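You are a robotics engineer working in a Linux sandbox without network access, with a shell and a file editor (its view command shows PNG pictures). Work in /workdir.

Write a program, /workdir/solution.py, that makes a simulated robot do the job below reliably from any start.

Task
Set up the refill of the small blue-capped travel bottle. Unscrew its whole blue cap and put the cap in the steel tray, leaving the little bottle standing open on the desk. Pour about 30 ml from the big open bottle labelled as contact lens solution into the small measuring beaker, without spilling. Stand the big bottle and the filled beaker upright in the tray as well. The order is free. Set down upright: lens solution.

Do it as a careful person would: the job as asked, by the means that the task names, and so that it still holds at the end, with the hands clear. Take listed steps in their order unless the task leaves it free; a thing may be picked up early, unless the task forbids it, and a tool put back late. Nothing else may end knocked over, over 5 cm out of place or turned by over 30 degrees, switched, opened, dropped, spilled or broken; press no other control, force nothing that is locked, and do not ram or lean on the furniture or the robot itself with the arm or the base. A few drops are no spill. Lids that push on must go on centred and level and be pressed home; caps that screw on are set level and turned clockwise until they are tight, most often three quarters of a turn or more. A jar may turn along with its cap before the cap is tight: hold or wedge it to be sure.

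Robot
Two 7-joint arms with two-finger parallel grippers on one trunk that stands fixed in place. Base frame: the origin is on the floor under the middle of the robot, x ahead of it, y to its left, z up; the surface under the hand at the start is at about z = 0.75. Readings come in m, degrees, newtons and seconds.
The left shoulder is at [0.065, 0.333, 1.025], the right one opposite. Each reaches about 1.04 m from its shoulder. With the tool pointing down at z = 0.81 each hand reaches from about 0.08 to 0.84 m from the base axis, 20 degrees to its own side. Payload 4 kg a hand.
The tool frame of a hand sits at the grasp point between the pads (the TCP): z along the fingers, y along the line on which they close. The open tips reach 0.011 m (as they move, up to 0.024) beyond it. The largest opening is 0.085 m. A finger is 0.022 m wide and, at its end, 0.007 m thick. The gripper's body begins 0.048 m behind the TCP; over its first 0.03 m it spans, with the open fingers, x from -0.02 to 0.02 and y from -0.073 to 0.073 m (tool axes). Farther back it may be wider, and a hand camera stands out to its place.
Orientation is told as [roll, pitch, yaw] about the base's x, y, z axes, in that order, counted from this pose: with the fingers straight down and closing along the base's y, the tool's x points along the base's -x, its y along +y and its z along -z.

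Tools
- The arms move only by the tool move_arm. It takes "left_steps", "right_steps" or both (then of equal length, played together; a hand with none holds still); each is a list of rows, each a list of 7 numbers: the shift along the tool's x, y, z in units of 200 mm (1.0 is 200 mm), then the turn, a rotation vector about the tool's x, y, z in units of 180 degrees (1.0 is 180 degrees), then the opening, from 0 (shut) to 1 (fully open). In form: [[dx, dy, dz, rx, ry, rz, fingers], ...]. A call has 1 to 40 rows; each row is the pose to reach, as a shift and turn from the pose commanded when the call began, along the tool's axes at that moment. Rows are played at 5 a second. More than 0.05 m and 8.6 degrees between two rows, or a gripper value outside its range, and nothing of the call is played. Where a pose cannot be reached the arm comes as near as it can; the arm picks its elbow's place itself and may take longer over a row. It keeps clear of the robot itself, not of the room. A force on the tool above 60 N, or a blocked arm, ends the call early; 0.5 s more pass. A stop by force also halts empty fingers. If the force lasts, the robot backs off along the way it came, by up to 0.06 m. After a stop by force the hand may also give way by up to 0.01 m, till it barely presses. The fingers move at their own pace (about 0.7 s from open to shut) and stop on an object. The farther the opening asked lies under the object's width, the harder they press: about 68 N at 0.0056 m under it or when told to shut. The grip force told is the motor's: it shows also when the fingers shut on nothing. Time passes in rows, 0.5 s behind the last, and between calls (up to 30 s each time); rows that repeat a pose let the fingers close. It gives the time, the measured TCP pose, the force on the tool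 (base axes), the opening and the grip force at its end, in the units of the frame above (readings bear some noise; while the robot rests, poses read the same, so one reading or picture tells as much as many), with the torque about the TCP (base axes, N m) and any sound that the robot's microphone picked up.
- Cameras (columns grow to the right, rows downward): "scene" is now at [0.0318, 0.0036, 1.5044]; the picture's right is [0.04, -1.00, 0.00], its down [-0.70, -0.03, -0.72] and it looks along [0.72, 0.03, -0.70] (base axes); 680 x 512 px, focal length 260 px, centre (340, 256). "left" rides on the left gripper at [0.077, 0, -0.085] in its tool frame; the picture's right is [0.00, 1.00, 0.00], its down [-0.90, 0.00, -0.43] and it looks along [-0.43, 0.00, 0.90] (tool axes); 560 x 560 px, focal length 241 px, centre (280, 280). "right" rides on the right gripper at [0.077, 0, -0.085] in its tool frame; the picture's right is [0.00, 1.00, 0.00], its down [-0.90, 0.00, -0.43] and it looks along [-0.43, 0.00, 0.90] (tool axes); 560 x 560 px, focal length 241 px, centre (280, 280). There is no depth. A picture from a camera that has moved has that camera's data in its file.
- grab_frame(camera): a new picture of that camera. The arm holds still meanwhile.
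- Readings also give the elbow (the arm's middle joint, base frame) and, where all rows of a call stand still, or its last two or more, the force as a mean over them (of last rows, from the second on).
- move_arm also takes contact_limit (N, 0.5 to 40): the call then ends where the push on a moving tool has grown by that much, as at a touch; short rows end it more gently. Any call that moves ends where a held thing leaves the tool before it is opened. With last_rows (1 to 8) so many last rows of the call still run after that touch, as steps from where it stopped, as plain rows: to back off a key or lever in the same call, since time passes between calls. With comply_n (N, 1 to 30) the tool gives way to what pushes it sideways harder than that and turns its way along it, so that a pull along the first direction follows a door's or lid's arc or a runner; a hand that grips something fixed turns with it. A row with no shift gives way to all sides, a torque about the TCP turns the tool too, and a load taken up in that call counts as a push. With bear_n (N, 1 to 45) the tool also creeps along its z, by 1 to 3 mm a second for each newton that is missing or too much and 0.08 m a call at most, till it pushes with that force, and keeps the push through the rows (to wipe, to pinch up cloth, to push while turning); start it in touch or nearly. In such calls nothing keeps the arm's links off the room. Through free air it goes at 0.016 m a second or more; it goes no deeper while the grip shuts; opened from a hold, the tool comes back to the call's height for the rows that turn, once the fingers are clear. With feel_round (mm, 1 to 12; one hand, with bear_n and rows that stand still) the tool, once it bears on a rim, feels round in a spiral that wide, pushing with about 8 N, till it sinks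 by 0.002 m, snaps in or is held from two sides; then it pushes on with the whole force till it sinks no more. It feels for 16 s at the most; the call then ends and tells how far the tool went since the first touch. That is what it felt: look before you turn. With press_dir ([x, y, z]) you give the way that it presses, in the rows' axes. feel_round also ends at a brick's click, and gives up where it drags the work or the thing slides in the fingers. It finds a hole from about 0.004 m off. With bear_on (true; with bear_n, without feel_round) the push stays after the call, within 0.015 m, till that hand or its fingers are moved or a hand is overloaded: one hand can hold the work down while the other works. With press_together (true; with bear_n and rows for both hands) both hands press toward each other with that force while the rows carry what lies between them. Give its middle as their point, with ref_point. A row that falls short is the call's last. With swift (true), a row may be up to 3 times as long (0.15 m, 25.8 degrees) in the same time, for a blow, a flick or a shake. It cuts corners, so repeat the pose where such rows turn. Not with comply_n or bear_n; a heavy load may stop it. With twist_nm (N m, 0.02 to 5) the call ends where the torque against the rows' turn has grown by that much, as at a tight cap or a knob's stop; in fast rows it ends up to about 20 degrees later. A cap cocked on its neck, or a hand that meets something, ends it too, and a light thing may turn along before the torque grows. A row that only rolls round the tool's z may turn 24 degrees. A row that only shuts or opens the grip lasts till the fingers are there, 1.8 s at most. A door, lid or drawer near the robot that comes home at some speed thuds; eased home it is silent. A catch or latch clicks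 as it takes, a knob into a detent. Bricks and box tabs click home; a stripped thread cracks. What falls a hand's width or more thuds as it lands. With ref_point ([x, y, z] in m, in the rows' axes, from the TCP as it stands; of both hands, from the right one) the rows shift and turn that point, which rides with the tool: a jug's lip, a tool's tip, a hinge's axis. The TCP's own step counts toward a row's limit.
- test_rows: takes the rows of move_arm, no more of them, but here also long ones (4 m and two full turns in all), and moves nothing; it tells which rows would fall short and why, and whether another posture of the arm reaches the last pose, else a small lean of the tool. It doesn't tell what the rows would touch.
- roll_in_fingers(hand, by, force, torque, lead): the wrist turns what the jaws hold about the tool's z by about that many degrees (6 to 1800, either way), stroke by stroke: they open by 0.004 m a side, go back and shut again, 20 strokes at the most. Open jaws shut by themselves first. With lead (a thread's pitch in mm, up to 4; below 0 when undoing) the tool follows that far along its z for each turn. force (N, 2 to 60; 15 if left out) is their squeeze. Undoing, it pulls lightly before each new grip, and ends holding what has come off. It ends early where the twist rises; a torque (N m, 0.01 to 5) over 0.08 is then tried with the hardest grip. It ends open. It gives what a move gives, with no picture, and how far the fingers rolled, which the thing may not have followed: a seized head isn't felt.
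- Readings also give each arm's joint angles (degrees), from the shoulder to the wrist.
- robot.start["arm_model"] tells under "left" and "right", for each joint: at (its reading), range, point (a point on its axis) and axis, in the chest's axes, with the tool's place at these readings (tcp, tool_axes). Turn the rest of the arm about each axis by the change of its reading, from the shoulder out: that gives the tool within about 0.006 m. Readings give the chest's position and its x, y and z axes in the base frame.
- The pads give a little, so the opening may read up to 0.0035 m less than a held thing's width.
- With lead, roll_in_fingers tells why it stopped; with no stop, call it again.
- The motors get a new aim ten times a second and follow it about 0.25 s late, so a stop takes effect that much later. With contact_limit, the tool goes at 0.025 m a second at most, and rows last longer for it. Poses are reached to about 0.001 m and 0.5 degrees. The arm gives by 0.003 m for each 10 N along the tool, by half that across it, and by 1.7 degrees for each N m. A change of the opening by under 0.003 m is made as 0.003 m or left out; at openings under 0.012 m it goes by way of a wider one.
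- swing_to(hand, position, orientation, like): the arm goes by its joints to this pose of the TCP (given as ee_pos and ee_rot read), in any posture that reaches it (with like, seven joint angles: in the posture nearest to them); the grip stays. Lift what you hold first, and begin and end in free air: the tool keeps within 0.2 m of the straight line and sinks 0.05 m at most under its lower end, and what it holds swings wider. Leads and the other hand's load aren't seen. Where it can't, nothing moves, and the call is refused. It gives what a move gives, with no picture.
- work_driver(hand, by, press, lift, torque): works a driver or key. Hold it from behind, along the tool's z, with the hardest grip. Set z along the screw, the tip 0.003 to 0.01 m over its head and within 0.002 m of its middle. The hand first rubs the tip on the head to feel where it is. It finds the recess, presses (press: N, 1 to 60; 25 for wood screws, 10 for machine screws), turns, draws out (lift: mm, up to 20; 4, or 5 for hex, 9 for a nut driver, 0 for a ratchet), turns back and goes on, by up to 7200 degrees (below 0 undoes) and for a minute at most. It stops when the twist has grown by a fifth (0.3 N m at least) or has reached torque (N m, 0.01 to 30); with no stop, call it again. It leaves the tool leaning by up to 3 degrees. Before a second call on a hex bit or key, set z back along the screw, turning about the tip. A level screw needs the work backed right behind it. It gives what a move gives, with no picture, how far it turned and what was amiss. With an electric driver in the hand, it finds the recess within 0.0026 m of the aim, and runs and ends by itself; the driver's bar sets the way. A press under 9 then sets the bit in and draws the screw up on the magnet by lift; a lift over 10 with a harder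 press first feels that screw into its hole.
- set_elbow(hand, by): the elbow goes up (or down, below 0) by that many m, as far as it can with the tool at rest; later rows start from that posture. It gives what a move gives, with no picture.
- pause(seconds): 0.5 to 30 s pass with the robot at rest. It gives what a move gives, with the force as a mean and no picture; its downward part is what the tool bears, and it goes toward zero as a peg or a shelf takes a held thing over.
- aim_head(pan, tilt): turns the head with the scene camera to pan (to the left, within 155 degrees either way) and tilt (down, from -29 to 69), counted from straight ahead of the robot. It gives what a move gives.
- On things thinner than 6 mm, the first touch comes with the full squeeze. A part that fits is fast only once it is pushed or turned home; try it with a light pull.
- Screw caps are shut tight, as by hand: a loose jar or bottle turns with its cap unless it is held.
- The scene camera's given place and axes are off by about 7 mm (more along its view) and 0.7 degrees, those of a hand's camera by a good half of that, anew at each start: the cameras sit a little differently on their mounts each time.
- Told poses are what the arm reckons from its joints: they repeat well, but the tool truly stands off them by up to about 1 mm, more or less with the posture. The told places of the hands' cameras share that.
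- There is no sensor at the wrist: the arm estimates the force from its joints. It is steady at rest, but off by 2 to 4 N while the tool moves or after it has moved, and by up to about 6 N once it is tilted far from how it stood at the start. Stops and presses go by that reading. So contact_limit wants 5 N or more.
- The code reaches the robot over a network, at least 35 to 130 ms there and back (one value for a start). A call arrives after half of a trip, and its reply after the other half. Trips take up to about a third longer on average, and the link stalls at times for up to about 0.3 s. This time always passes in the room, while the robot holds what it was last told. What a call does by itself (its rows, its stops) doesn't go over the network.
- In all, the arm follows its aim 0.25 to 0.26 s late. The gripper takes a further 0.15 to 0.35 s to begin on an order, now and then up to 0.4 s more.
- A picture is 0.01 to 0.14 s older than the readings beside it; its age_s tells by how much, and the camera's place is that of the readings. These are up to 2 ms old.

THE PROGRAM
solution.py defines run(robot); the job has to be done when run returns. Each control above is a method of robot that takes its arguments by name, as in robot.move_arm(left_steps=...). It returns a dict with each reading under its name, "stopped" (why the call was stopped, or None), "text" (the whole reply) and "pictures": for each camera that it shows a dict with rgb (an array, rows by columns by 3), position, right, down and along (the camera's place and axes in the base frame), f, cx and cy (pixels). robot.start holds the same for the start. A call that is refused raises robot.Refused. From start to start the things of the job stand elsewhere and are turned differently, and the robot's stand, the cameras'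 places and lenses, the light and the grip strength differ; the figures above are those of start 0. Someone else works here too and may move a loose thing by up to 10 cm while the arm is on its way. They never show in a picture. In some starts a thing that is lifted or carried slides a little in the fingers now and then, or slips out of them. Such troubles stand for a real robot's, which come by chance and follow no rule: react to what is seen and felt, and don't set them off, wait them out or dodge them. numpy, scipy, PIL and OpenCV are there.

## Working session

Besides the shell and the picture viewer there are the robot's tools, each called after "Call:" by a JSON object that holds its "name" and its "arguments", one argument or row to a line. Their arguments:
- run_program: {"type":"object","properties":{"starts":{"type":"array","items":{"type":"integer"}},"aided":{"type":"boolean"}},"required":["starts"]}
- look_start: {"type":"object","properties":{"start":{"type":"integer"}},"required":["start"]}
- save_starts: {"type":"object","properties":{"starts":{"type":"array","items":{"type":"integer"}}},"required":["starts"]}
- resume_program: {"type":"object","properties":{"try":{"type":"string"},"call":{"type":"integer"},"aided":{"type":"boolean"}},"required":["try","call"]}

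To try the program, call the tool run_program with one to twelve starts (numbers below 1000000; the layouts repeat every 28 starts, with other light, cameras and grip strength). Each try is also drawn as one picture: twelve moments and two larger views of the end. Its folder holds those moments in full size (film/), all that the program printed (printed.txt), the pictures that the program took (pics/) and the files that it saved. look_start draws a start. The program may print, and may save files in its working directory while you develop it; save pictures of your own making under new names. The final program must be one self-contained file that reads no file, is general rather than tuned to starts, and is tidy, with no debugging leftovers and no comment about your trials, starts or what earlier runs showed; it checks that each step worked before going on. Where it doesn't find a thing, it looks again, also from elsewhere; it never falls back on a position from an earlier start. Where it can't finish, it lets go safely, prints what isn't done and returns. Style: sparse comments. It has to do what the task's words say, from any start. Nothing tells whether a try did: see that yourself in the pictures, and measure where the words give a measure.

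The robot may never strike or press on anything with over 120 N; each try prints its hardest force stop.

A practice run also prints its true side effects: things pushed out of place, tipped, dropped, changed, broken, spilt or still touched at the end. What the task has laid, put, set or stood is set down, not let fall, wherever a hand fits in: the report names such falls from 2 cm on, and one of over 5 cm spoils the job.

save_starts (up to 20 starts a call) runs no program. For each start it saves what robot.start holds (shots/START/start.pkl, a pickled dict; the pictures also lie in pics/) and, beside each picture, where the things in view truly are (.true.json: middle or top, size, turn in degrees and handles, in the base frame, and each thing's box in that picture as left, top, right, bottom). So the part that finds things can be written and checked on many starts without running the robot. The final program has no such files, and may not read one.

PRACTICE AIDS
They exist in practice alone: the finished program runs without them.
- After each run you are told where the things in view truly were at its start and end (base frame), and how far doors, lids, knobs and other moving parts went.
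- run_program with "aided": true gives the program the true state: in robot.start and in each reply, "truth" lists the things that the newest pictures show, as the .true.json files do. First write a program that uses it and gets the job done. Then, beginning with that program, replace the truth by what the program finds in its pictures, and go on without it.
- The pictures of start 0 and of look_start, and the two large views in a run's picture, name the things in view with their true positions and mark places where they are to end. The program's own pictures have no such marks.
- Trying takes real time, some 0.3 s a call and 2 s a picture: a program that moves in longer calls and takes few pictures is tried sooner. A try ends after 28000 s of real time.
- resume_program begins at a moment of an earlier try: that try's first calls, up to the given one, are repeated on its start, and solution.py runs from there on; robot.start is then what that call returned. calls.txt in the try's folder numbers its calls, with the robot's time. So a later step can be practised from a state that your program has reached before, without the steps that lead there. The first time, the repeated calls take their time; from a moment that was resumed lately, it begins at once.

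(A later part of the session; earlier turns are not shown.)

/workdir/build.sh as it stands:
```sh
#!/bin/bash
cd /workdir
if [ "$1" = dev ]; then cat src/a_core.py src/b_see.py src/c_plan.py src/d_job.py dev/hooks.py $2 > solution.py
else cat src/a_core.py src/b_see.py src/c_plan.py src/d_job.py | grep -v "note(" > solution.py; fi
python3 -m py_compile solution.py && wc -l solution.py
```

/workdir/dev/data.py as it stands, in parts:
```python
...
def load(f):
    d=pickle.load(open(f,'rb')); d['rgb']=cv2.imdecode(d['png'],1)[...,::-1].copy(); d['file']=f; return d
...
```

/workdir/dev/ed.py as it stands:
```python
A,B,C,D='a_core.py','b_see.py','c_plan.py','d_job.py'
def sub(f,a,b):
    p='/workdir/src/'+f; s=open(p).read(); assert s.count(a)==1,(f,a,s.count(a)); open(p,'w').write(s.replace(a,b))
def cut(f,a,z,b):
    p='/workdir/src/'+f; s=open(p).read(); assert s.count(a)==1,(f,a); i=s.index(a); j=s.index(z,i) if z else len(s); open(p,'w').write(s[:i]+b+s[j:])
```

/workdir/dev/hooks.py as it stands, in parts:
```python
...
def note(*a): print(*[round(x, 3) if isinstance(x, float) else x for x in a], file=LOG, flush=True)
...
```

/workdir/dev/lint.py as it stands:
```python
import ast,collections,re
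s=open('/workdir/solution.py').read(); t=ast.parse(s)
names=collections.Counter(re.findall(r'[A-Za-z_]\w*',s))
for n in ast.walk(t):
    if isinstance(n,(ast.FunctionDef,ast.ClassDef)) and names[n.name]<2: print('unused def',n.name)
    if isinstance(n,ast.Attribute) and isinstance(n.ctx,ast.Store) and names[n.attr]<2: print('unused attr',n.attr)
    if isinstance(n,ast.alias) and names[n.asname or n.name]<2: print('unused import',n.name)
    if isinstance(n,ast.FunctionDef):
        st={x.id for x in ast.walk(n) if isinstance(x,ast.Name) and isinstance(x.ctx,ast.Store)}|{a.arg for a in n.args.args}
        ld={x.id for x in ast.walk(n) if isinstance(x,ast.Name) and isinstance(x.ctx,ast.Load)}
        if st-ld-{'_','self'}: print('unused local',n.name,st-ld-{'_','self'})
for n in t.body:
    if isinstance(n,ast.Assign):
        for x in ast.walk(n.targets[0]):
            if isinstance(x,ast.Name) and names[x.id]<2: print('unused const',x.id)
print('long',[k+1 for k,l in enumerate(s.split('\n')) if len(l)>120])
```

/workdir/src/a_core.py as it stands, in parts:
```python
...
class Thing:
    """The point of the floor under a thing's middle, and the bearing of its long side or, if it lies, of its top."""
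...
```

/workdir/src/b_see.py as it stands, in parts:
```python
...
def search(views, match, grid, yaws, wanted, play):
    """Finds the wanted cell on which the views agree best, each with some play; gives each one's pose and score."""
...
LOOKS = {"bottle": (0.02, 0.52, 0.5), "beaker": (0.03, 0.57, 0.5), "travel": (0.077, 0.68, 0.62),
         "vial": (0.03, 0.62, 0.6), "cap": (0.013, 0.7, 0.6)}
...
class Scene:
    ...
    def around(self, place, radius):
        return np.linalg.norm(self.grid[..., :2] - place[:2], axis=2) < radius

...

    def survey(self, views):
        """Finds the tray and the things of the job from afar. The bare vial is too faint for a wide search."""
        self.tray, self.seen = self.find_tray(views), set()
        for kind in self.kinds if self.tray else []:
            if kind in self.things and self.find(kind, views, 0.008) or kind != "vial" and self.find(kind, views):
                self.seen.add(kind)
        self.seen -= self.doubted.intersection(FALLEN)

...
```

```bash
cd /workdir; cat src/d_job.py; cat dev/drop.py dev/hooks.py
```

```text
AMOUNT, READING_TILT, STEEPEST_TILT = 30.0, 78.0, 112.0
# Tipped so far beyond its brim, the bottle gives about 1 ml a row, and so many more on the way there and back.
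BEYOND_BRIM, ON_THE_WAY = 2.4, 3.7
# The brim recedes by a degree for so many ml.
BRIM_SHIFT = 17.0
DESK_PLACES = ((0.6, 0.15), (0.85, 0.2), (0.75, -0.2))


class Job(Planner):
    def __init__(self, robot):
        super().__init__(robot)
        self.home, self.cap_is_laid, self.poured = None, False, 0.0
        self.tries, self.troubles = collections.Counter(), (Trouble, robot.Refused)

    def rest(self, *hands):
        for hand in hands or (self.right, self.left):
            hand.reach(REST, self.room(hand))
            if hand.opening < FULL_GAP - 0.002:
                hand.fingers(FULL_GAP)

    def views_of(self, place):
        """Closer views of a place from three sides, and that of the head."""
        views, distance = [], 0.2 if "bottle" in self.scene.seen else 0.36
        for hand, sides in ((self.left, (-30, 25)), (self.right, (15,))):
            for side in sides:
                az, routes = bearing(place - hand.chain.shoulder) + side, []
                for off, dip, more in itertools.product((0, -15, 15, -30, 30), (55, 42, 68), (0.0, 0.07, 0.15)):
                    pose = backed((vec(*place[:2], DESK), aim(az + off, dip)), distance + more)
                    routes.append(Route([raised(pose), pose], abs(off) / 30 + abs(dip - 55) / 30 + more * 12))
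                route = hand.choose(routes, [(self.room(hand), FULL_GAP, False)] * 2, self.room(hand))
                if route:
                    hand.swing(route.joints[0])
                    hand.go(route.poses[1:])
                    views.append(self.scene.view(hand.name))
                    hand.go(route.poses[:1])
            self.rest(hand)
        return views + [self.scene.view("scene")]

    def survey(self):
        """Looks over the desk from rest, then from nearer by for what is missing or may have fallen."""
        self.rest()
        views = [self.scene.view(camera) for camera in CAMERAS]
        self.scene.survey(views)
        last_seen = [self.things[kind].foot for kind in self.scene.missing() if kind in self.things]
        for place in last_seen + [vec(x, y, DESK) for x, y in DESK_PLACES]:
            if self.scene.missing():
                self.scene.hunt(self.views_of(place))
        if not self.scene.tray:
            raise Trouble("the tray is not to be seen")
        self.scene.map_room(views)

    def take(self, route):
        """Goes in with two close looks on the way, and grips; returns the pose of the grip."""
        hand, kind = route.hand, route.kind
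        opening, width = GRIPS[route.grip][2:]
        planned, grasp = self.things[kind].foot, route.poses[3]
        hand.fingers(opening)
        hand.swing(route.joints[0])
        for back in (0.12, 0.06):
            hand.go([backed(grasp, back)])
            if not self.scene.look(kind, hand.name) or np.linalg.norm(self.things[kind].foot - planned) > 0.015:
                raise Trouble(f"the {kind} is not where it was")
            grasp = grip_pose(route.grip, self.things[kind], route.az, route.dip)
        hand.go([backed(grasp, 0.05), grasp], stride=0.005, contact_limit=8)
        self.scene.doubted.add(kind)
        hand.fingers(width - 0.007 if kind == "beaker" else 0.0)
        note("grip", route.grip, hand.gap, self.readings[hand.name + "_finger_force"], self.readings[hand.name + "_wrist_force"])
        if abs(hand.gap - width) > 0.005:
            raise Trouble(f"the {kind} is not between the fingers")
        watched = kind in HELD_MATCHES and route.grip != "neck"
        hand.hold = Hold(gripped(route.grip, self.things[kind], route.az), grasp, opening, watched)
        self.scene.see_hold(hand)
        hand.hold.first_offset = hand.hold.offset
        return grasp

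    def check_hold(self, hand, view=None):
        seen = self.scene.see_hold(hand, view)
        if np.linalg.norm(hand.hold.offset - hand.hold.first_offset) > 0.008:
            raise Trouble(f"the {hand.hold.thing.kind} has slid in the fingers")
        return seen

    def carry(self, hand, poses):
        """Goes through the poses, with a look at the held thing every so often."""
        for goal in poses:
            for pose in between(hand.hold.trail[-1], goal, 0.12, 50):
                hand.go([pose], stride=0.015, twist=3.5)
                hand.hold.trail.append(pose)
                self.check_hold(hand)

    def set_down(self, hand, pose):
        """Lowers the held thing till it touches and opens the fingers; returns whether it was held till then."""
        for _ in range(3):
            if not hand.move([backed(pose, up=0.008)], stride=0.005, contact_limit=8):
                hand.move([backed(pose, up=-0.01)], stride=0.002, contact_limit=8)
            note("down", (self.readings["stopped"] or "")[:70], hand.pose[0] - pose[0], self.readings[hand.name + "_wrist_force"], hand.gap)
            if hand.pose[0][2] < pose[0][2] + 0.018 or hand.is_empty():
                break
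        held = hand.holds()
        hand.fingers(hand.hold.opening)
        hand.hold = None
        return held

    def put_back(self, hand):
        """Takes the held thing back by the way it came, allowing for what it slides."""
        hold = hand.hold
        while len(hold.trail) > 1:
            if hand.misses(hold.corrected(hold.trail[-1])) > 0.006:
                hand.go([hold.corrected(hold.trail[-1])], stride=0.015, twist=3.5)
                self.scene.see_hold(hand)
            hold.trail.pop()
        self.set_down(hand, hold.corrected(hold.trail[0]))

    def put(self, route):
        hand, kind = route.hand, route.kind
        grasp = self.take(route)
        self.carry(hand, [raised(grasp, route.poses[4][0][2])])
        if self.scene.tray_has_moved():
            raise Trouble("the tray is not where it was")
        self.carry(hand, route.poses[5:6])
        if self.scene.tray_has_moved():
            raise Trouble("the tray is not where it was")
        held = self.set_down(hand, route.poses[6])
        self.things[kind] = route.goal
        self.cap_is_laid |= held and kind == "cap"
        hand.go(route.poses[7:8], stride=0.02)
        self.scene.look(kind, hand.name)
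        hand.go(route.poses[8:])

    def cap_is_loose(self, pose):
        """Pulls lightly: a cap that is still on its thread draws the other hand along."""
        before, pulled = self.left.pose[0], backed(pose, 0.005)
        self.right.trace(pose, [backed(pose, 0.0025), pulled, pulled])
        loose = (before - self.left.pose[0]) @ pose[1][:, 2] < 0.0012
        note("  pull", (before - self.left.pose[0]) @ pose[1][:, 2] * 1000, self.right.gap)
        if not loose:
            self.right.trace(pulled, [pose])
        return loose

    def unscrew(self, foot, axes):
        """The right hand turns the cap off stroke by stroke, and ends holding it."""
        right, balls = self.right, self.left.balls()
        room = self.room(right, ["travel"], balls[np.linalg.norm(balls[:, :3] - self.left.pose[0], axis=1) > 0.14])
        route = right.choose([Route(unscrewing_poses(foot, axes))], [(room, 0.04, False)] * 5, self.room(right))
        if not route:
            raise Trouble("the right hand cannot get at the cap")
        right.fingers(0.045)
        right.swing(route.joints[0])
        right.go(route.poses[1:2])
        self.check_hold(self.left)
        foot = foot + self.left.pose[1] @ self.left.hold.offset
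        first, last = unscrewing_poses(self.scene.centre_cap("right", foot, axes * [-1, 1, -1]), axes)[2:4]
        right.go([first], stride=0.005, contact_limit=8)
        rise = PITCH * STROKE / 360
        for stroke in range(1, 16):
            right.fingers(0.0)
            if abs(right.gap - 0.024) > 0.005:
                raise Trouble("the cap is not between the fingers")
            right.trace(first, between(first, backed(last, rise), 1.0, 8.0))
            note("stroke", right.gap, (right.pose[0] - first[0]) * 1000, self.readings["right_wrist_force"], self.readings["right_moment"], self.left.pose[0])
            if stroke > 5 and self.cap_is_loose(last):
                stopped = right.move([backed(last, 0.06)], stride=0.003, contact_limit=7)
                note("off?", stopped, right.gap)
                if not stopped or right.is_empty():
                    return
            right.fingers(0.035)
            right.go([backed(first, rise * min(stroke, 9))], twist=8)
        raise Trouble("the cap does not come off")

    def lay_cap(self):
        right = self.right
        self.scene.tray_has_moved()
        down = self.plan_cap_down()
        if not down:
            raise Trouble("there is no room to lay the cap")
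        note("cap down", down.cost)
        right.hold.trail = [down.poses[3], down.poses[2]]
        right.go(down.poses[1:3] + [backed(down.poses[3], up=0.03)], stride=0.02)
        right.hold.trail.pop()
        self.cap_is_laid = self.set_down(right, down.poses[3])
        self.things["cap"] = Thing("cap", down.goal)
        right.go([backed(down.poses[3], up=0.06)], stride=0.015)
        self.scene.look("cap", "right")
        right.go(down.poses[4:])

    def uncap(self, route):
        left, right, station = self.left, self.right, route.station
        grasp = self.take(route)
        if self.home is None:
            self.home = self.things["travel"].foot
        self.carry(left, [raised(grasp, route.poses[4][0][2])] + route.poses[5:])
        foot = left.pose[0] + left.pose[1] @ left.hold.foot
        self.unscrew(foot, station.spin @ aim(station.az, 90))
        self.scene.kinds[-1:] = ["vial", "cap"]
        self.scene.doubted.add("vial")
        self.things["vial"] = left.hold.thing = Thing("vial", self.things.pop("travel").foot)
        left.hold.watched = False
        right.hold = Hold(Thing("cap", right.pose[0] - UP * 0.022), right.pose, 0.04)
        if right.is_empty():
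            raise Trouble("the cap has slipped out of the fingers")
        self.lay_cap()
        self.rest(right)
        self.put_back(left)
        left.go([backed(grasp, 0.06)], stride=0.015)
        self.scene.look("vial", "left")
        left.go([backed(grasp, 0.12), raised(backed(grasp, 0.12))])

    def read_beaker(self):
        view = self.scene.view("left", masked=False)
        self.poured = self.scene.gauge(view)
        if not self.check_hold(self.left, view):
            raise Trouble("the mouth of the bottle is not to be seen")

    def meter(self, at):
        """Tips the bottle over and back, a little farther each time, and reads the beaker in between."""
        left, tilt, brim, brims = self.left, READING_TILT + 3, STEEPEST_TILT, []
        self.read_beaker()
        while self.poured < AMOUNT - ON_THE_WAY / 2:
            dwell = int(np.clip(AMOUNT - self.poured - ON_THE_WAY, 0, 6))
            tilt = min(tilt + 1.5, np.mean(brims or [brim]) + self.poured / BRIM_SHIFT + BEYOND_BRIM)
            if tilt > STEEPEST_TILT:
                raise Trouble("no more comes out of the bottle")
            start = left.hold.corrected(at(READING_TILT))
            if left.misses(start) > 0.002:
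                left.go([start], stride=0.005)
            eased = (1 - np.cos(np.linspace(0, np.pi, 6 + int((tilt - READING_TILT) / 3))[1:])) / 2
            shares = [*eased, *[1.0] * dwell, *(1 - eased), 0.0, 0.0]
            left.trace(start, [left.hold.corrected(at(READING_TILT + (tilt - READING_TILT) * t)) for t in shares])
            before = self.poured
            self.read_beaker()
            dose = max(self.poured - before, 0.0)
            brim = tilt - before / BRIM_SHIFT - BEYOND_BRIM * np.sqrt(dose / (dwell + ON_THE_WAY))
            brims = brims[-2:] + [brim] if dose > 1.5 else []
            note("DOSE %.2f x%d -> %.1f" % (tilt, dwell, self.poured))

    def pour(self, route):
        grasp = self.take(route)

        def at(tilt):
            return self.pouring_pose(grasp, route.toward, route.spin, tilt)

        self.carry(self.left, [raised(grasp, route.poses[4][0][2]), route.poses[5], at(45), at(65), at(READING_TILT)])
        self.meter(at)
        self.put_back(self.left)
        self.left.go([backed(grasp, 0.12), raised(backed(grasp, 0.12))], stride=0.02)

    def steps_left(self):
        """(what, the things it needs, plan, do) for all that is not done yet, in the order preferred."""
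        steps, filled = [], self.poured > AMOUNT - 3
        for kind in ("travel", "beaker"):
            if kind in self.scene.seen and self.things[kind].lying:
                plan = functools.partial(self.plan_raising, kind, self.desk_spots(self.things[kind].foot))
                steps.append((f"stand the {kind} up again", [], plan, self.put))
        if "travel" in self.scene.kinds:
            steps.append(("unscrew the cap", ["travel"], self.plan_cap, self.uncap))
        else:
            if not (self.cap_is_laid and self.in_tray("cap")):
                steps.append(("put the cap in the tray", ["cap"], self.plan_loose_cap, self.put))
            if not self.scene.stands("vial") or np.linalg.norm(self.things["vial"].foot - self.home) > 0.03:
                plan = functools.partial(self.plan_homecoming, self.home)
                steps.append(("stand the little bottle on its spot", [], plan, self.put))
        if not (self.in_tray("bottle") if filled else self.bottle_is_staged()):
            steps.append(("stand the big bottle in the tray", ["bottle"], self.plan_bottle, self.put))
        if not self.in_tray("beaker"):
            steps.append(("stand the beaker in the tray", ["beaker"], self.plan_beaker, self.put))
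        if not filled:
            steps.append(("pour 30 ml", ["bottle", "beaker"], self.plan_pour, self.pour))
        return steps

    def next_step(self):
        """The first step that has plenty of room, else the one that has the most."""
        found = []
        for what, needs, plan, do in self.steps_left():
            if not all(map(self.scene.stands, needs)) or self.tries[what] >= 5 or found and do == self.pour:
                continue
            route = plan()
            if route:
                route.cost += 1.5 * max(self.tries[what] - 1, 0)
                found.append((route, what, do))
                note("  plan", what, route.hand.name, "c%.1f az%.0f dip%.0f lift%.3f" % (route.cost, route.az, route.dip, route.poses[4][0][2] - route.poses[3][0][2]))
                if route.cost < 3.2:
                    break
        if not found and self.scene.relief is not self.scene.walls:
            self.scene.relief = self.scene.walls
            return self.next_step()
        return min(found, key=lambda step: step[0].cost, default=None)

    def get_clear(self, hand):
        """Sets down on the spot what is still held, notes where to look for what was lost, and withdraws."""
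        (p, R), hold = hand.pose, hand.hold
        if hold:
            kind = hold.thing.kind
            self.things[kind] = Thing(kind, (*(p + R @ hold.foot)[:2], DESK), bearing(R @ hold.axes[:, 0]))
            if hand.holds():
                self.set_down(hand, (vec(*p[:2], hold.trail[0][0][2]), R))
            hand.hold = None
        if hand.pose[0][2] < TRAVEL_HEIGHT - 0.02:
            hand.fingers(max(hand.opening, hand.gap + 0.025))
            hand.move([backed(hand.pose, 0.07)], stride=0.02)
            hand.move([raised(hand.pose)])

    def let_go(self):
        """Sets down what is held, if possible where it was taken, and brings both hands to rest."""
        for hand in (self.right, self.left):
            for action in [self.put_back] * hand.holds() + [self.get_clear, self.rest]:
                try:
                    action(hand)
                except self.troubles as trouble:
                    print("Trouble:", trouble)

    def attempt(self, do, *arguments):
        try:
            do(*arguments)
            return True
        except self.troubles as trouble:
            print("Trouble:", trouble)
            note("TROUBLE", trouble)
            self.let_go()
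            return False

    def work(self):
        self.rest()
        self.readings.update(self.robot.aim_head(pan=0, tilt=47))
        for hand in (self.left, self.right):
            self.scene.calibrate(hand)
        while any(self.attempt(self.survey) for _ in range(3)):
            step = self.next_step()
            if not step:
                break
            route, what, do = step
            self.tries[what] += 1
            note("DO", do.__name__, route.kind)
            self.attempt(do, route)


def run(robot):
    job = Job(robot)
    try:
        job.work()
    except job.troubles as trouble:
        print("Stopped:", trouble)
    for what, *_ in job.steps_left():
        print("Not done:", what)
    print(f"The beaker holds about {job.poured:.0f} ml.")

# dev only: lets the cap fall at some moment
HEIGHTS = {0: 0.012, 1: 0.018, 2: 0.025, 3: 0.035, 4: 0.05, 5: None, 6: 0.015, 7: None}
_move, _steps, _down = Hand.move, Job.steps_left, Job.set_down
def slip(hand):
    hand.fingers(0.034); hand.robot.pause(seconds=0.5); DEV['dropped'] = True
    return hand
def move(self, poses, stride=0.03, twist=6.0, linger=0, **o):
    if self.name == 'right' and stride == 0.003 and not DEV.get('dropped') and DEV['h']:
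        if _move(self, [backed(poses[0], DEV['h'] - 0.06)], 0.003, contact_limit=7): return 'stuck'
        slip(self); _move(self, poses, 0.01); self.fingers(0.0); note('DROPPED', DEV['h']); return 'left the tool'
    if self.name == 'right' and self.hold and self.hold.thing.kind == 'cap' and not DEV.get('dropped'):
        _move(self, between(self.pose, poses[1], 0.03, 8)[:2]); slip(self); self.fingers(0.0); note('DROPPED carry'); return 'left the tool'
    return _move(self, poses, stride, twist, linger, **o)
Hand.move = move
Job.steps_left = lambda s: [x for x in _steps(s) if 'cap' in x[0] or 'little' in x[0] or 'travel' in x[0]]
_run = run
def run(robot):
    y = [t for t in robot.start['truth'] if t['name'] == 'steel tray' and 'centre' in t][0]['centre'][1]
    DEV['h'] = HEIGHTS[int(np.argmin(np.abs(np.array([0.112, 0.058, -0.05, 0.052, 0.079, -0.1, 0.02, 0.033]) - y)))]
    _run(robot)


import pickle
np.set_printoptions(precision=3, suppress=True, linewidth=200)
LOG, DEV = open('log.txt', 'w'), {'n': 0, 'truth': {}, 'job': None, 'tag': ''}
def note(*a): print(*[round(x, 3) if isinstance(x, float) else x for x in a], file=LOG, flush=True)
_job_init, _view = Job.__init__, Scene.view
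def _init(s, robot):
    _job_init(s, robot); DEV['job'] = s
    grab = robot.grab_frame
    class Spy:
        def __getattr__(self, k): return getattr(robot, k)
        def grab_frame(self, camera):
            import sys
            rep = grab(camera=camera); p = dict(rep['pictures'][camera])
            DEV['truth'].update({t['name']: t for t in rep.get('truth') or [] if 'centre' in t})
            p['png'] = cv2.imencode('.png', p.pop('rgb')[..., ::-1])[1]
            names = [sys._getframe(k).f_code.co_name for k in range(2, 5)]
            tag = ' '.join(n for n in names if n[0] != '<')
            holds = {h.name: dict(kind=h.hold.thing.kind, foot=h.hold.foot, axes=h.hold.axes, offset=h.hold.offset) for h in (s.left, s.right) if h.hold}
            pickle.dump(dict(p, cam=camera, tag=tag, truth=dict(DEV['truth']), holds=holds, tray=s.scene.tray, mounts=s.scene.mounts, head=s.scene.head_shift,
                             state={k: v for k, v in s.readings.items() if k not in ('pictures', 'arm_model', 'truth', 'text')},
                             things={k: (t.foot, t.yaw, t.lying) for k, t in s.things.items()}), open('d%03d.pkl' % DEV['n'], 'wb'))
            LOG.write('[%d %s %.0fs] ' % (DEV['n'], camera[0], s.readings['time_s'])); DEV['n'] += 1
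            return rep
    s.scene.robot = Spy()
Job.__init__ = _init
```

```bash
cd /workdir/dev; python3 - <<'E'
from ed import *
sub(B,'''    def survey(self, views):
        """Finds the tray''','''    def look_for_cap_on(self, views):
        """Takes the little bottle as capped again if the cap that was lost turns out to sit on it."""
        foot = self.things["vial"].foot
        _, marks = search(views, travel_match, self.grid, [0.0], self.around(foot, 0.012), 0.01)
        note("cap on?", marks)
        if np.sort(marks)[-2:].mean() > LOOKS["travel"][1]:
            self.kinds[-2:], self.things["travel"] = ["travel"], Thing("travel", foot)
            del self.things["vial"], self.things["cap"]

    def survey(self, views):
        """Finds the tray''')
sub(D,'''        self.scene.survey(views)
''','''        if "cap" in self.things and not self.cap_is_laid:
            self.scene.look_for_cap_on(views)
        self.scene.survey(views)
''')
E
cd ..; ./build.sh dev dev/drop.py; ls runs | tail -3
```

```text
1636 solution.py
021_start5
021_start6
021_start7
```

Call:
{"name": "run_program", "arguments": {
  "starts": [0,3,6,1],
  "aided": true
}}

```text
start 0: the program ran to its end; ended at 425 s after 208 calls; force stops 0; side effects: none; picture: runs/022_start0/film.png
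truly, at the start (base frame, m): blue-capped travel bottle middle [0.829, 0.208, 0.79], turned -80.0 degrees; steel tray top [0.47, 0.112, 0.753], turned -92.0 degrees; lens solution bottle middle [0.571, -0.085, 0.856], turned 100.0 degrees; measuring beaker middle [0.77, 0.393, 0.781], turned 45.0 degrees; steel tray middle [0.47, 0.112, 0.759], turned -90.0 degrees
truly, at the end (base frame, m): blue-capped travel bottle middle [0.829, 0.208, 0.79], turned -82.0 degrees; steel tray top [0.47, 0.112, 0.753], turned -92.0 degrees; lens solution bottle middle [0.571, -0.085, 0.856], turned 100.0 degrees; measuring beaker middle [0.77, 0.393, 0.781], turned 45.0 degrees
truly, parts that move: blue flip lid turns from 0 (shut) to 150 (open) degrees: -0 at the start, -0 to 32.8 on the way, 17.5 at the end; pump head slides from 0 (shut) to 13 (open) mm: -0 at the start, -0 to -0 on the way, -0 at the end; pink flip lid turns from 0 (shut) to 150 (open) degrees: -0 at the start, -0 to -0 on the way, -0 at the end
Trouble: the cap has slipped out of the fingers
The beaker holds about 0 ml.

start 3: the program ran to its end; ended at 636 s after 325 calls; force stops 0; side effects: none; picture: runs/022_start3/film.png
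truly, at the start (base frame, m): blue-capped travel bottle middle [0.879, 0.148, 0.79], turned -80.0 degrees; steel tray top [0.52, 0.052, 0.753], turned -92.0 degrees; lens solution bottle middle [0.632, -0.23, 0.856], turned 43.0 degrees; measuring beaker middle [0.812, 0.03, 0.781], turned 61.0 degrees; steel tray middle [0.52, 0.052, 0.759], turned -90.0 degrees
truly, at the end (base frame, m): blue-capped travel bottle middle [0.922, 0.194, 0.79], turned -51.0 degrees; steel tray top [0.52, 0.052, 0.753], turned -92.0 degrees; lens solution bottle middle [0.632, -0.23, 0.856], turned 43.0 degrees; measuring beaker middle [0.812, 0.03, 0.781], turned 61.0 degrees
truly, parts that move: blue flip lid turns from 0 (shut) to 150 (open) degrees: -0 at the start, -0 to 0.5 on the way, -0 at the end; pump head slides from 0 (shut) to 13 (open) mm: -0 at the start, -0 to -0 on the way, -0 at the end; pink flip lid turns from 0 (shut) to 150 (open) degrees: -0 at the start, -0 to -0 on the way, -0 at the end
Trouble: the cap has slipped out of the fingers
Trouble: the travel is not where it was
Trouble: the travel has slid in the fingers
Trouble: the travel has slid in the fingers
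Trouble: the travel has slid in the fingers
Not done: unscrew the cap
The beaker holds about 0 ml.

start 6: the program ran to its end; ended at 409 s after 210 calls; force stops 0; side effects: none; picture: runs/022_start6/film.png
truly, at the start (base frame, m): blue-capped travel bottle middle [0.829, 0.116, 0.79], turned -80.0 degrees; steel tray top [0.47, 0.02, 0.753], turned -92.0 degrees; lens solution bottle middle [0.791, -0.06, 0.856], turned -59.0 degrees; measuring beaker middle [0.647, 0.324, 0.781], turned 89.0 degrees; steel tray middle [0.47, 0.02, 0.759], turned -90.0 degrees
truly, at the end (base frame, m): blue-capped travel bottle middle [0.833, 0.115, 0.79], turned -81.0 degrees; steel tray top [0.47, 0.02, 0.753], turned -92.0 degrees; lens solution bottle middle [0.791, -0.06, 0.856], turned -59.0 degrees; measuring beaker middle [0.647, 0.324, 0.781], turned 89.0 degrees
truly, parts that move: blue flip lid turns from 0 (shut) to 150 (open) degrees: -0 at the start, -0 to 0.9 on the way, -0 at the end; pump head slides from 0 (shut) to 13 (open) mm: -0 at the start, -0 to -0 on the way, -0 at the end
Trouble: the cap has slipped out of the fingers
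The beaker holds about 0 ml.

start 1: the program ran to its end; ended at 401 s after 183 calls; force stops 0; side effects: none; picture: runs/022_start1/film.png
truly, at the start (base frame, m): blue-capped travel bottle middle [0.879, 0.154, 0.79], turned -80.0 degrees; steel tray top [0.52, 0.058, 0.753], turned -92.0 degrees; lens solution bottle middle [0.741, -0.214, 0.856], turned -1.0 degrees; measuring beaker middle [0.861, 0.011, 0.781], turned 39.0 degrees; steel tray middle [0.52, 0.058, 0.759], turned -90.0 degrees
truly, at the end (base frame, m): blue-capped travel bottle middle [0.878, 0.153, 0.79], turned -81.0 degrees; steel tray top [0.52, 0.058, 0.753], turned -92.0 degrees; lens solution bottle middle [0.741, -0.214, 0.856], turned -1.0 degrees; measuring beaker middle [0.861, 0.011, 0.781], turned 39.0 degrees
truly, parts that move: blue flip lid turns from 0 (shut) to 150 (open) degrees: -0 at the start, -0 to 0.4 on the way, -0 at the end; pink flip lid turns from 0 (shut) to 150 (open) degrees: -0 at the start, -0 to -0 on the way, -0 at the end
Trouble: the cap has slipped out of the fingers
Trouble: the cap is not between the fingers
Trouble: the cap is not between the fingers
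The beaker holds about 0 ml.
```

```bash
cd /workdir/runs; for s in 0 3 1; do echo "== $s"; grep -v "^stroke" 022_start$s/log.txt | cut -c1-220 | sed -n '/DROPPED/,$p' | head -90; done
```

```text
== 0
DROPPED 0.012
off? left the tool 0.0
TROUBLE the cap has slipped out of the fingers
down stopped in row 9 (left hand): the force on the tool changed by as much [ 0.     0.    -0.002] [1.8, 3.5, 1.9] 0.028
[16 l 198s] [17 r 198s] [18 s 198s] cap on? [1.192 0.756 1.036]
tray 3 [[ 0.471  0.112  0.75  89.401]
 [ 0.469  0.112  0.75  89.401]
 [ 0.47   0.112  0.75  90.599]] [0.861 1.023 1.048]
find bottle 0.008 False [  0.569  -0.088   0.75  100.292] [0.882 0.778 0.583] 0.83
find beaker 0.008 False [0.769 0.388 0.75  0.   ] [0.963 0.676 0.424] 0.82
find travel 0.008 False [0.826 0.203 0.75  0.   ] [1.192 0.756 1.036] 1.114
[19 l 206s] [20 l 216s] [21 r 233s] [22 s 241s] find travel None False [0.827 0.206 0.75  0.   ] [1.137 1.063 1.042 1.038] 1.1
find travel None True [ 0.852  0.212  0.75  17.733] [0.069 0.651 0.072 0.936] 0.794
  plan unscrew the cap left c1.7 az-10 dip24 lift0.046
DO uncap travel
[23 l 277s]   look travel [0.007 0.004 0.   ] 1.058
[24 l 278s]   look travel [-0.002  0.001  0.   ] 0.975
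grip travel 0.028 68.1 [1.3, 1.7, -0.8]
[25 l 284s]   hold travel [ 1.012 -0.625 -5.103] 1.064 0.964
[26 l 286s]   hold travel [ 0.732 -0.5   -6.346] 1.072 0.966
[27 l 288s]   hold travel [ 1.215 -0.375 -4.646] 1.079 0.98
[28 l 290s]   hold travel [ 1.215 -0.375 -4.646] 1.079 0.978
[29 l 293s]   hold travel [ 1.267  0.    -3.301] 1.058 0.961
[30 l 295s]   hold travel [ 1.674 -0.125 -2.387] 1.083 0.983
[31 l 297s]   hold travel [ 1.674 -0.125 -2.387] 1.086 0.986
[32 l 310s]   hold travel [ 1.242  0.125 -2.742] 1.082 0.986
[33 r 310s]   cap seen [ 2.5  1.  -0. ] 1.108
  pull 0.4 0.024
off? None 0.024
[34 s 363s]   tray check 0.689 0.689
cap down 2.571
down stopped in row 6 (right hand): the force on the tool changed by as muc [0.001 0.    0.003] [-0.2, -0.7, 2.9] 0.024
[35 r 380s]   look cap [ 0.    -0.001  0.   ] 0.859
down stopped in row 8 (left hand): the force on the tool changed by as much [0.001 0.    0.003] [-1.2, 4.5, 0.4] 0.027
[36 l 414s]   look vial [-0.003  0.001  0.   ] 0.986
[37 l 425s] [38 r 425s] [39 s 425s] tray 3 [[ 0.471  0.112  0.75  89.401]
 [ 0.469  0.112  0.75  89.401]
 [ 0.469  0.112  0.75  90.   ]] [0.866 1.028 1.048]
find bottle 0.008 False [  0.569  -0.087   0.75  100.28 ] [0.91  0.794 0.583] 0.852
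find beaker 0.008 False [0.769 0.389 0.75  0.   ] [0.948 0.644 0.424] 0.796
find vial 0.008 False [0.824 0.204 0.75  0.   ] [0.952 0.414 0.933] 0.943
find cap 0.008 False [0.427 0.024 0.753 0.   ] [0.877 1.043 0.829] 0.96
== 3
DROPPED 0.035
off? left the tool 0.0
TROUBLE the cap has slipped out of the fingers
down stopped in row 10 (left hand): the force on the tool changed by as muc [ 0.     0.    -0.001] [0.8, -0.3, 2.1] 0.028
[16 l 188s] [17 r 188s] [18 s 188s] cap on? [0.707 0.816 0.807]
tray 3 [[ 0.519  0.054  0.75  90.   ]
 [ 0.519  0.055  0.75  89.401]
 [ 0.519  0.055  0.75  91.198]] [0.98  0.937 0.889]
find bottle 0.008 False [ 0.633 -0.231  0.75  43.2  ] [0.843 0.902 0.538] 0.872
find beaker 0.008 False [0.811 0.032 0.75  0.   ] [0.978 1.001 0.917] 0.99
find travel 0.008 False [0.892 0.157 0.75  0.   ] [0.707 0.764 0.807] 0.786
[19 l 198s] [20 l 208s] [21 r 223s] [22 s 230s] find travel None False [0.89  0.154 0.75  0.   ] [0.676 0.745 0.735 0.806] 0.776
find travel None True [ 0.949  0.166  0.75  15.007] [0.043 0.049 0.028 0.983] 0.516
  plan unscrew the cap left c1.9 az-0 dip19 lift0.046
DO uncap travel
[23 l 266s]   look travel [ 0.018 -0.005  0.   ] 0.533
[24 r 266s] [25 s 266s] find travel 0.008 False [0.896 0.171 0.75  0.   ] [0.831 0.   ] 0.416
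TROUBLE the travel is not where it was
[26 l 281s] [27 r 281s] [28 s 281s] tray 3 [[ 0.519  0.049  0.75  90.   ]
 [ 0.519  0.055  0.75  88.802]
 [ 0.519  0.055  0.75  91.198]] [0.979 0.941 0.889]
find bottle 0.008 False [ 0.633 -0.232  0.75  43.196] [0.873 0.895 0.541] 0.884
find beaker 0.008 False [0.811 0.032 0.75  0.   ] [0.997 1.    0.919] 0.998
find travel 0.008 False [0.894 0.161 0.75  0.   ] [0.57  0.811 0.805] 0.808
[29 l 290s] [30 l 298s] [31 r 312s] [32 s 319s] find travel None False [0.89  0.154 0.75  0.   ] [0.682 0.749 0.776 0.819] 0.797
find travel None True [ 0.949  0.166  0.75  15.01 ] [0.039 0.062 0.029 1.005] 0.534
  plan unscrew the cap left c3.2 az-12 dip19 lift0.046
DO uncap travel
[33 l 350s]   look travel [ 0.019 -0.009  0.   ] 0.532
[34 r 350s] [35 s 350s] find travel 0.008 False [0.899 0.165 0.75  0.   ] [0.891 0.826] 0.859
[36 l 351s]   look travel [-0.017 -0.015  0.   ] 0.433
[37 r 351s] [38 s 351s] find travel 0.008 False [0.899 0.165 0.75  0.   ] [0.875 0.829] 0.852
grip travel 0.028 51.7 [0.0, 0.5, 0.7]
[39 l 357s]   hold travel [ 6.332 -1.     0.728] 0.656 0.57
[40 l 358s]   hold travel [ 9.513 -1.875 -5.391] 0.743 0.593
[41 l 361s]   hold travel [ 9.718 -3.    -8.634] 0.801 0.605
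TROUBLE the travel has slid in the fingers
[42 l 362s]   hold travel [  8.66   -2.875 -11.707] 0.795 0.607
[43 l 364s]   hold travel [  8.97   -2.5   -12.343] 0.802 0.575
down stopped in row 6 (left hand): the force on the tool changed by as much [ 0.    -0.001  0.013] [1.3, -1.5, 0.9] 0.028
[44 l 382s] [45 r 382s] [46 s 382s] tray 3 [[ 0.519  0.054  0.75  90.   ]
 [ 0.52   0.055  0.75  88.802]
 [ 0.519  0.054  0.75  90.599]] [0.958 0.933 0.89 ]
find bottle 0.008 False [ 0.634 -0.232  0.75  43.812] [0.868 0.883 0.542] 0.875
find beaker 0.008 False [0.811 0.032 0.75  0.   ] [0.985 0.992 0.918] 0.988
find travel 0.008 False [0.913 0.171 0.75  0.   ] [0.753 0.825 0.829] 0.827
[47 l 393s] [48 l 401s] [49 r 416s] [50 s 423s] find travel None False [0.91  0.169 0.75  0.   ] [0.684 0.724 0.799 0.847] 0.823
find travel None True [ 0.972  0.179  0.75  16.204] [0.044 0.024 0.02  0.998] 0.521
  plan unscrew the cap left c4.8 az-11 dip19 lift0.046
DO uncap travel
[51 l 454s]   look travel [ 0.004 -0.013  0.   ] 0.609
[52 r 454s] [53 s 454s] find travel 0.008 False [0.918 0.178 0.75  0.   ] [0.92  0.841] 0.88
[54 l 456s]   look travel [-0.016 -0.016  0.   ] 0.514
[55 r 456s] [56 s 456s] find travel 0.008 False [0.919 0.178 0.75  0.   ] [0.865 0.787] 0.826
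grip travel 0.027 51.5 [-0.5, -0.9, 0.8]
[57 l 462s]   hold travel [-1.736 -0.5    0.333] 0.665 0.604
[58 l 463s]   hold travel [-1.565 -0.5    1.597] 0.677 0.652
[59 l 466s]   hold travel [-2.232 -0.75  -1.875] 0.7 0.641
[60 l 468s]   hold travel [-1.759 -0.75  -2.038] 0.704 0.647
[61 l 471s]   hold travel [-13.369  -0.25    7.247] 0.638 0.649
TROUBLE the travel has slid in the fingers
[62 l 472s]   hold travel [-13.295  -0.25    6.693] 0.77 0.67
[63 l 474s]   hold travel [-13.965   0.     10.89 ] 0.769 0.669
[64 l 476s]   hold travel [-13.442  -0.25    7.801] 0.724 0.622
[65 l 479s]   hold travel [-13.671  -0.25    8.673] 0.708 0.608
down  [ 0.     0.    -0.011] [1.2, -0.7, 1.2] 0.027
[66 l 497s] [67 r 497s] [68 s 497s] tray 3 [[ 0.518  0.054  0.75  90.   ]
 [ 0.519  0.055  0.75  89.401]
 [ 0.519  0.054  0.75  91.198]] [0.983 0.941 0.876]
find bottle 0.008 False [ 0.633 -0.232  0.75  43.198] [0.86  0.907 0.543] 0.884
find beaker 0.008 False [0.811 0.032 0.75  0.   ] [0.954 1.01  0.916] 0.982
find travel 0.008 False [0.916 0.186 0.75  0.   ] [0.76  0.715 0.743] 0.752
[69 l 506s] [70 l 514s] [71 r 528s] [72 s 535s] find travel None False [0.914 0.188 0.75  0.   ] [0.729 0.671 0.719 0.752] 0.74
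find travel None True [ 0.93   0.203  0.75  48.026] [0.032 0.475 0.669 0.071] 0.572
  plan unscrew the cap left c6.1 az-10 dip24 lift0.046
DO uncap travel
[73 l 564s]   look travel [ 0.003 -0.008  0.   ] 0.582
[74 r 564s] [75 s 564s] find travel 0.008 False [0.923 0.197 0.75  0.   ] [0.765 0.719] 0.742
[76 l 565s]   look travel [-0.016 -0.018  0.   ] 0.51
[77 r 565s] [78 s 565s] find travel 0.008 False [0.925 0.198 0.75  0.   ] [0.767 0.667] 0.717
grip travel 0.028 51.8 [0.4, -1.3, 0.2]
[79 l 571s]   hold travel [ 6.321 -0.625  1.29 ] 0.635 0.575
[80 l 572s]   hold travel [ 5.86  -2.5   -5.893] 0.72 0.575
[81 l 575s]   hold travel [  9.461  -3.125 -11.327] 0.788 0.553
TROUBLE the travel has slid in the fingers
[82 l 576s]   hold travel [  9.359  -3.    -11.556] 0.802 0.571
[83 l 578s]   hold travel [  9.892  -2.75  -10.972] 0.789 0.558
down stopped in row 6 (left hand): the force on the tool changed by as much [0.002 0.001 0.014] [1.7, -0.1, 1.2] 0.027
[84 l 594s] [85 r 594s] [86 s 594s] tray 3 [[ 0.518  0.053  0.75  90.   ]
 [ 0.519  0.055  0.75  90.   ]
== 1
DROPPED 0.018
off? left the tool 0.0
TROUBLE the cap has slipped out of the fingers
down stopped in row 9 (left hand): the force on the tool changed by as much [ 0.001 -0.    -0.001] [-2.0, -1.2, 1.3] 0.028
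[16 l 193s] [17 r 193s] [18 s 193s] cap on? [0.233 0.13  0.234]
tray 3 [[ 0.516  0.058  0.75  90.   ]
 [ 0.519  0.056  0.75  90.   ]
 [ 0.517  0.058  0.75  87.604]] [0.934 0.857 1.023]
find bottle 0.008 False [ 0.738 -0.214  0.75  -0.535] [0.781 0.811 0.746] 0.796
find beaker 0.008 False [0.855 0.011 0.75  0.   ] [1.003 0.942 0.793] 0.973
find vial 0.008 False [0.871 0.152 0.75  0.   ] [1.    0.567 0.992] 0.996
find cap 0.008 False [0.525 0.004 0.753 0.   ] [0.042 0.047 0.143] 0.095
find cap None False [ 0.516 -0.029  0.753  0.   ] [1.049 0.889 0.873] 0.969
[19 l 203s] [20 l 211s] [21 r 225s] [22 s 232s] find vial None False [0.875 0.153 0.75  0.   ] [0.944 0.905 0.78  0.988] 0.966
find vial None True [  0.899   0.157   0.75  192.817] [0.328 0.601 0.391 0.907] 0.754
  plan put the cap in the tray left c0.6 az-39 dip90 lift0.046
DO put cap
[23 l 272s]   look cap [ 0.006 -0.003  0.   ] 0.993
[24 l 273s]   look cap [0.001 0.001 0.   ] 0.94
grip cap 0.033 51.2 [1.2, 0.1, -0.7]
TROUBLE the cap is not between the fingers
[25 l 291s] [26 r 291s] [27 s 291s] cap on? [0.208 0.108 0.251]
tray 3 [[ 0.518  0.058  0.75  88.203]
 [ 0.52   0.057  0.75  88.203]
 [ 0.517  0.058  0.75  87.604]] [0.912 0.868 1.02 ]
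find bottle 0.008 False [ 0.738 -0.214  0.75  -0.539] [0.773 0.81  0.741] 0.791
find beaker 0.008 False [0.855 0.011 0.75  0.   ] [0.997 0.91  0.796] 0.954
find vial 0.008 False [0.872 0.152 0.75  0.   ] [0.974 0.517 0.997] 0.986
find cap 0.008 False [ 0.522 -0.027  0.753  0.   ] [1.063 0.917 0.847] 0.99
  plan put the cap in the tray right c0.6 az45 dip90 lift0.046
DO put cap
[28 r 324s]   look cap [0.005 0.005 0.   ] 0.918
[29 r 325s]   look cap [0.001 0.    0.   ] 0.905
grip cap 0.034 52.2 [0.0, 1.3, 1.7]
TROUBLE the cap is not between the fingers
[30 l 342s] [31 r 342s] [32 s 342s] cap on? [0.206 0.118 0.25 ]
tray 3 [[ 0.516  0.058  0.75  90.   ]
 [ 0.518  0.057  0.75  88.802]
 [ 0.517  0.058  0.75  87.604]] [0.911 0.876 1.02 ]
find bottle 0.008 False [ 0.738 -0.214  0.75  -0.542] [0.752 0.808 0.752] 0.78
find beaker 0.008 False [0.855 0.011 0.75  0.   ] [1.007 0.929 0.791] 0.968
find vial 0.008 False [0.872 0.152 0.75  0.   ] [0.969 0.594 0.985] 0.977
find cap 0.008 False [ 0.53  -0.029  0.753  0.   ] [1.027 0.883 0.802] 0.955
  plan put the cap in the tray right c2.0 az33 dip90 lift0.046
DO put cap
[33 r 373s]   look cap [0.006 0.    0.   ] 0.908
[34 r 374s]   look cap [ 0.002 -0.001  0.   ] 0.904
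grip cap 0.025 51.9 [-1.3, 0.4, 1.1]
[35 s 381s]   tray check 0.898 0.898
[36 s 383s]   tray check 0.903 0.903
down stopped in row 8 (right hand): the force on the tool changed by as muc [-0.  0.  0.] [-1.8, -0.4, 1.3] 0.025
[37 r 390s]   look cap [-0.004 -0.003  0.   ] 0.763
[38 l 400s] [39 r 400s] [40 s 400s] tray 3 [[ 0.516  0.058  0.75  89.401]
 [ 0.52   0.057  0.75  88.203]
 [ 0.517  0.058  0.75  87.604]] [0.904 0.862 1.023]
find bottle 0.008 False [ 0.738 -0.214  0.75  -0.529] [0.765 0.799 0.751] 0.782
find beaker 0.008 False [0.855 0.011 0.75  0.   ] [1.003 0.922 0.792] 0.962
find vial 0.008 False [0.871 0.152 0.75  0.   ] [0.989 0.526 0.999] 0.994
find cap 0.008 False [0.465 0.    0.753 0.   ] [0.828 0.734 0.916] 0.872
```

```bash
cd /workdir; python3 - <<'E'
import pickle, cv2, numpy as np
def im(r,n):
    d=pickle.load(open(f'runs/{r}/d{n:03d}.pkl','rb')); return cv2.imdecode(d['png'],1)
a=[im('022_start3',n)[100:460,100:460] for n in (24-1,39,41)]+[im('022_start0',n)[100:460,100:460] for n in (25,33,35)]
cv2.imwrite('v/a.png',np.vstack([np.hstack(a[:3]),np.hstack(a[3:])]))
E
grep -h "flip lid" runs/01[89]_start*/*.txt | head -3; ls runs/022_start0
```

```text
calls.txt
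d000.pkl
d001.pkl
d002.pkl
d003.pkl
d004.pkl
d005.pkl
d006.pkl
d007.pkl
d008.pkl
d009.pkl
d010.pkl
d011.pkl
d012.pkl
d013.pkl
d014.pkl
d015.pkl
d016.pkl
d017.pkl
d018.pkl
d019.pkl
d020.pkl
d021.pkl
d022.pkl
d023.pkl
d024.pkl
d025.pkl
d026.pkl
d027.pkl
d028.pkl
d029.pkl
d030.pkl
d031.pkl
d032.pkl
d033.pkl
d034.pkl
d035.pkl
d036.pkl
d037.pkl
d038.pkl
d039.pkl
film
film.png
log.txt
pics
printed.txt
solution.py
```

View /workdir/v/a.png

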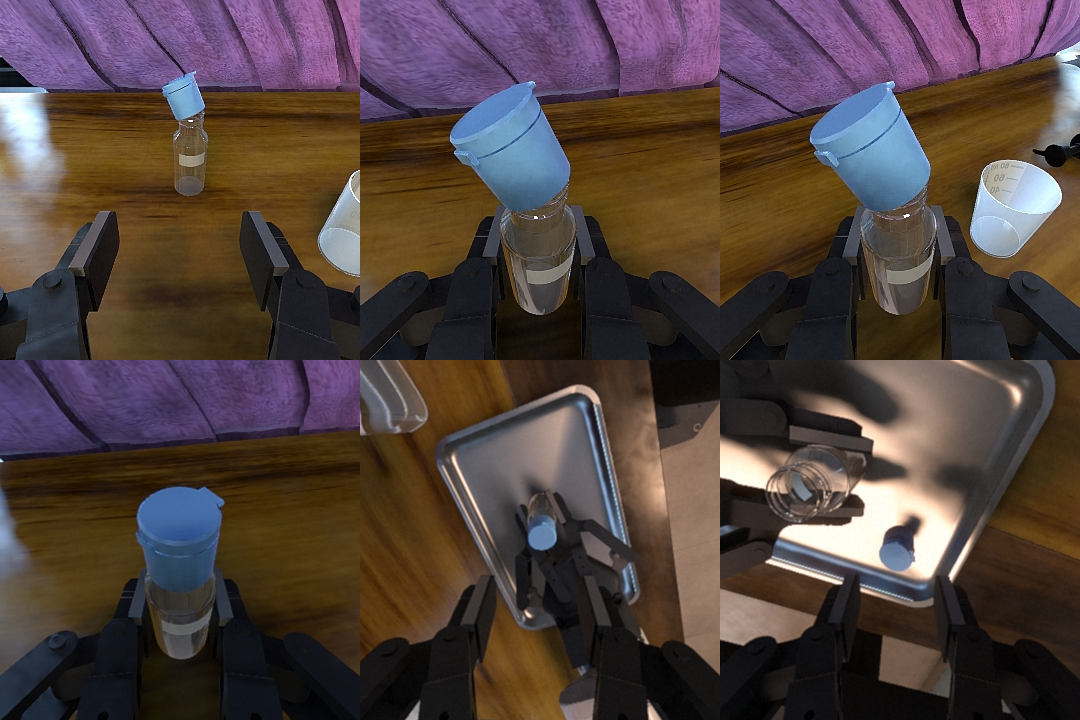

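```bash
cd /workdir; ./build.sh && python3 dev/lint.py; grep -n "note\|truth\|open(" solution.py; cp solution.py dev/final_v1.py
```

```text
1569 solution.py
unused def run
long []
265:    """Poses that a hand passes in straight lines, what they cost, and notes for whoever walks them."""
267:    def __init__(self, poses, cost=0.0, load=None, **notes):
269:        self.__dict__.update(notes)
1516:        """Sets down on the spot what is still held, notes where to look for what was lost, and withdraws."""
```

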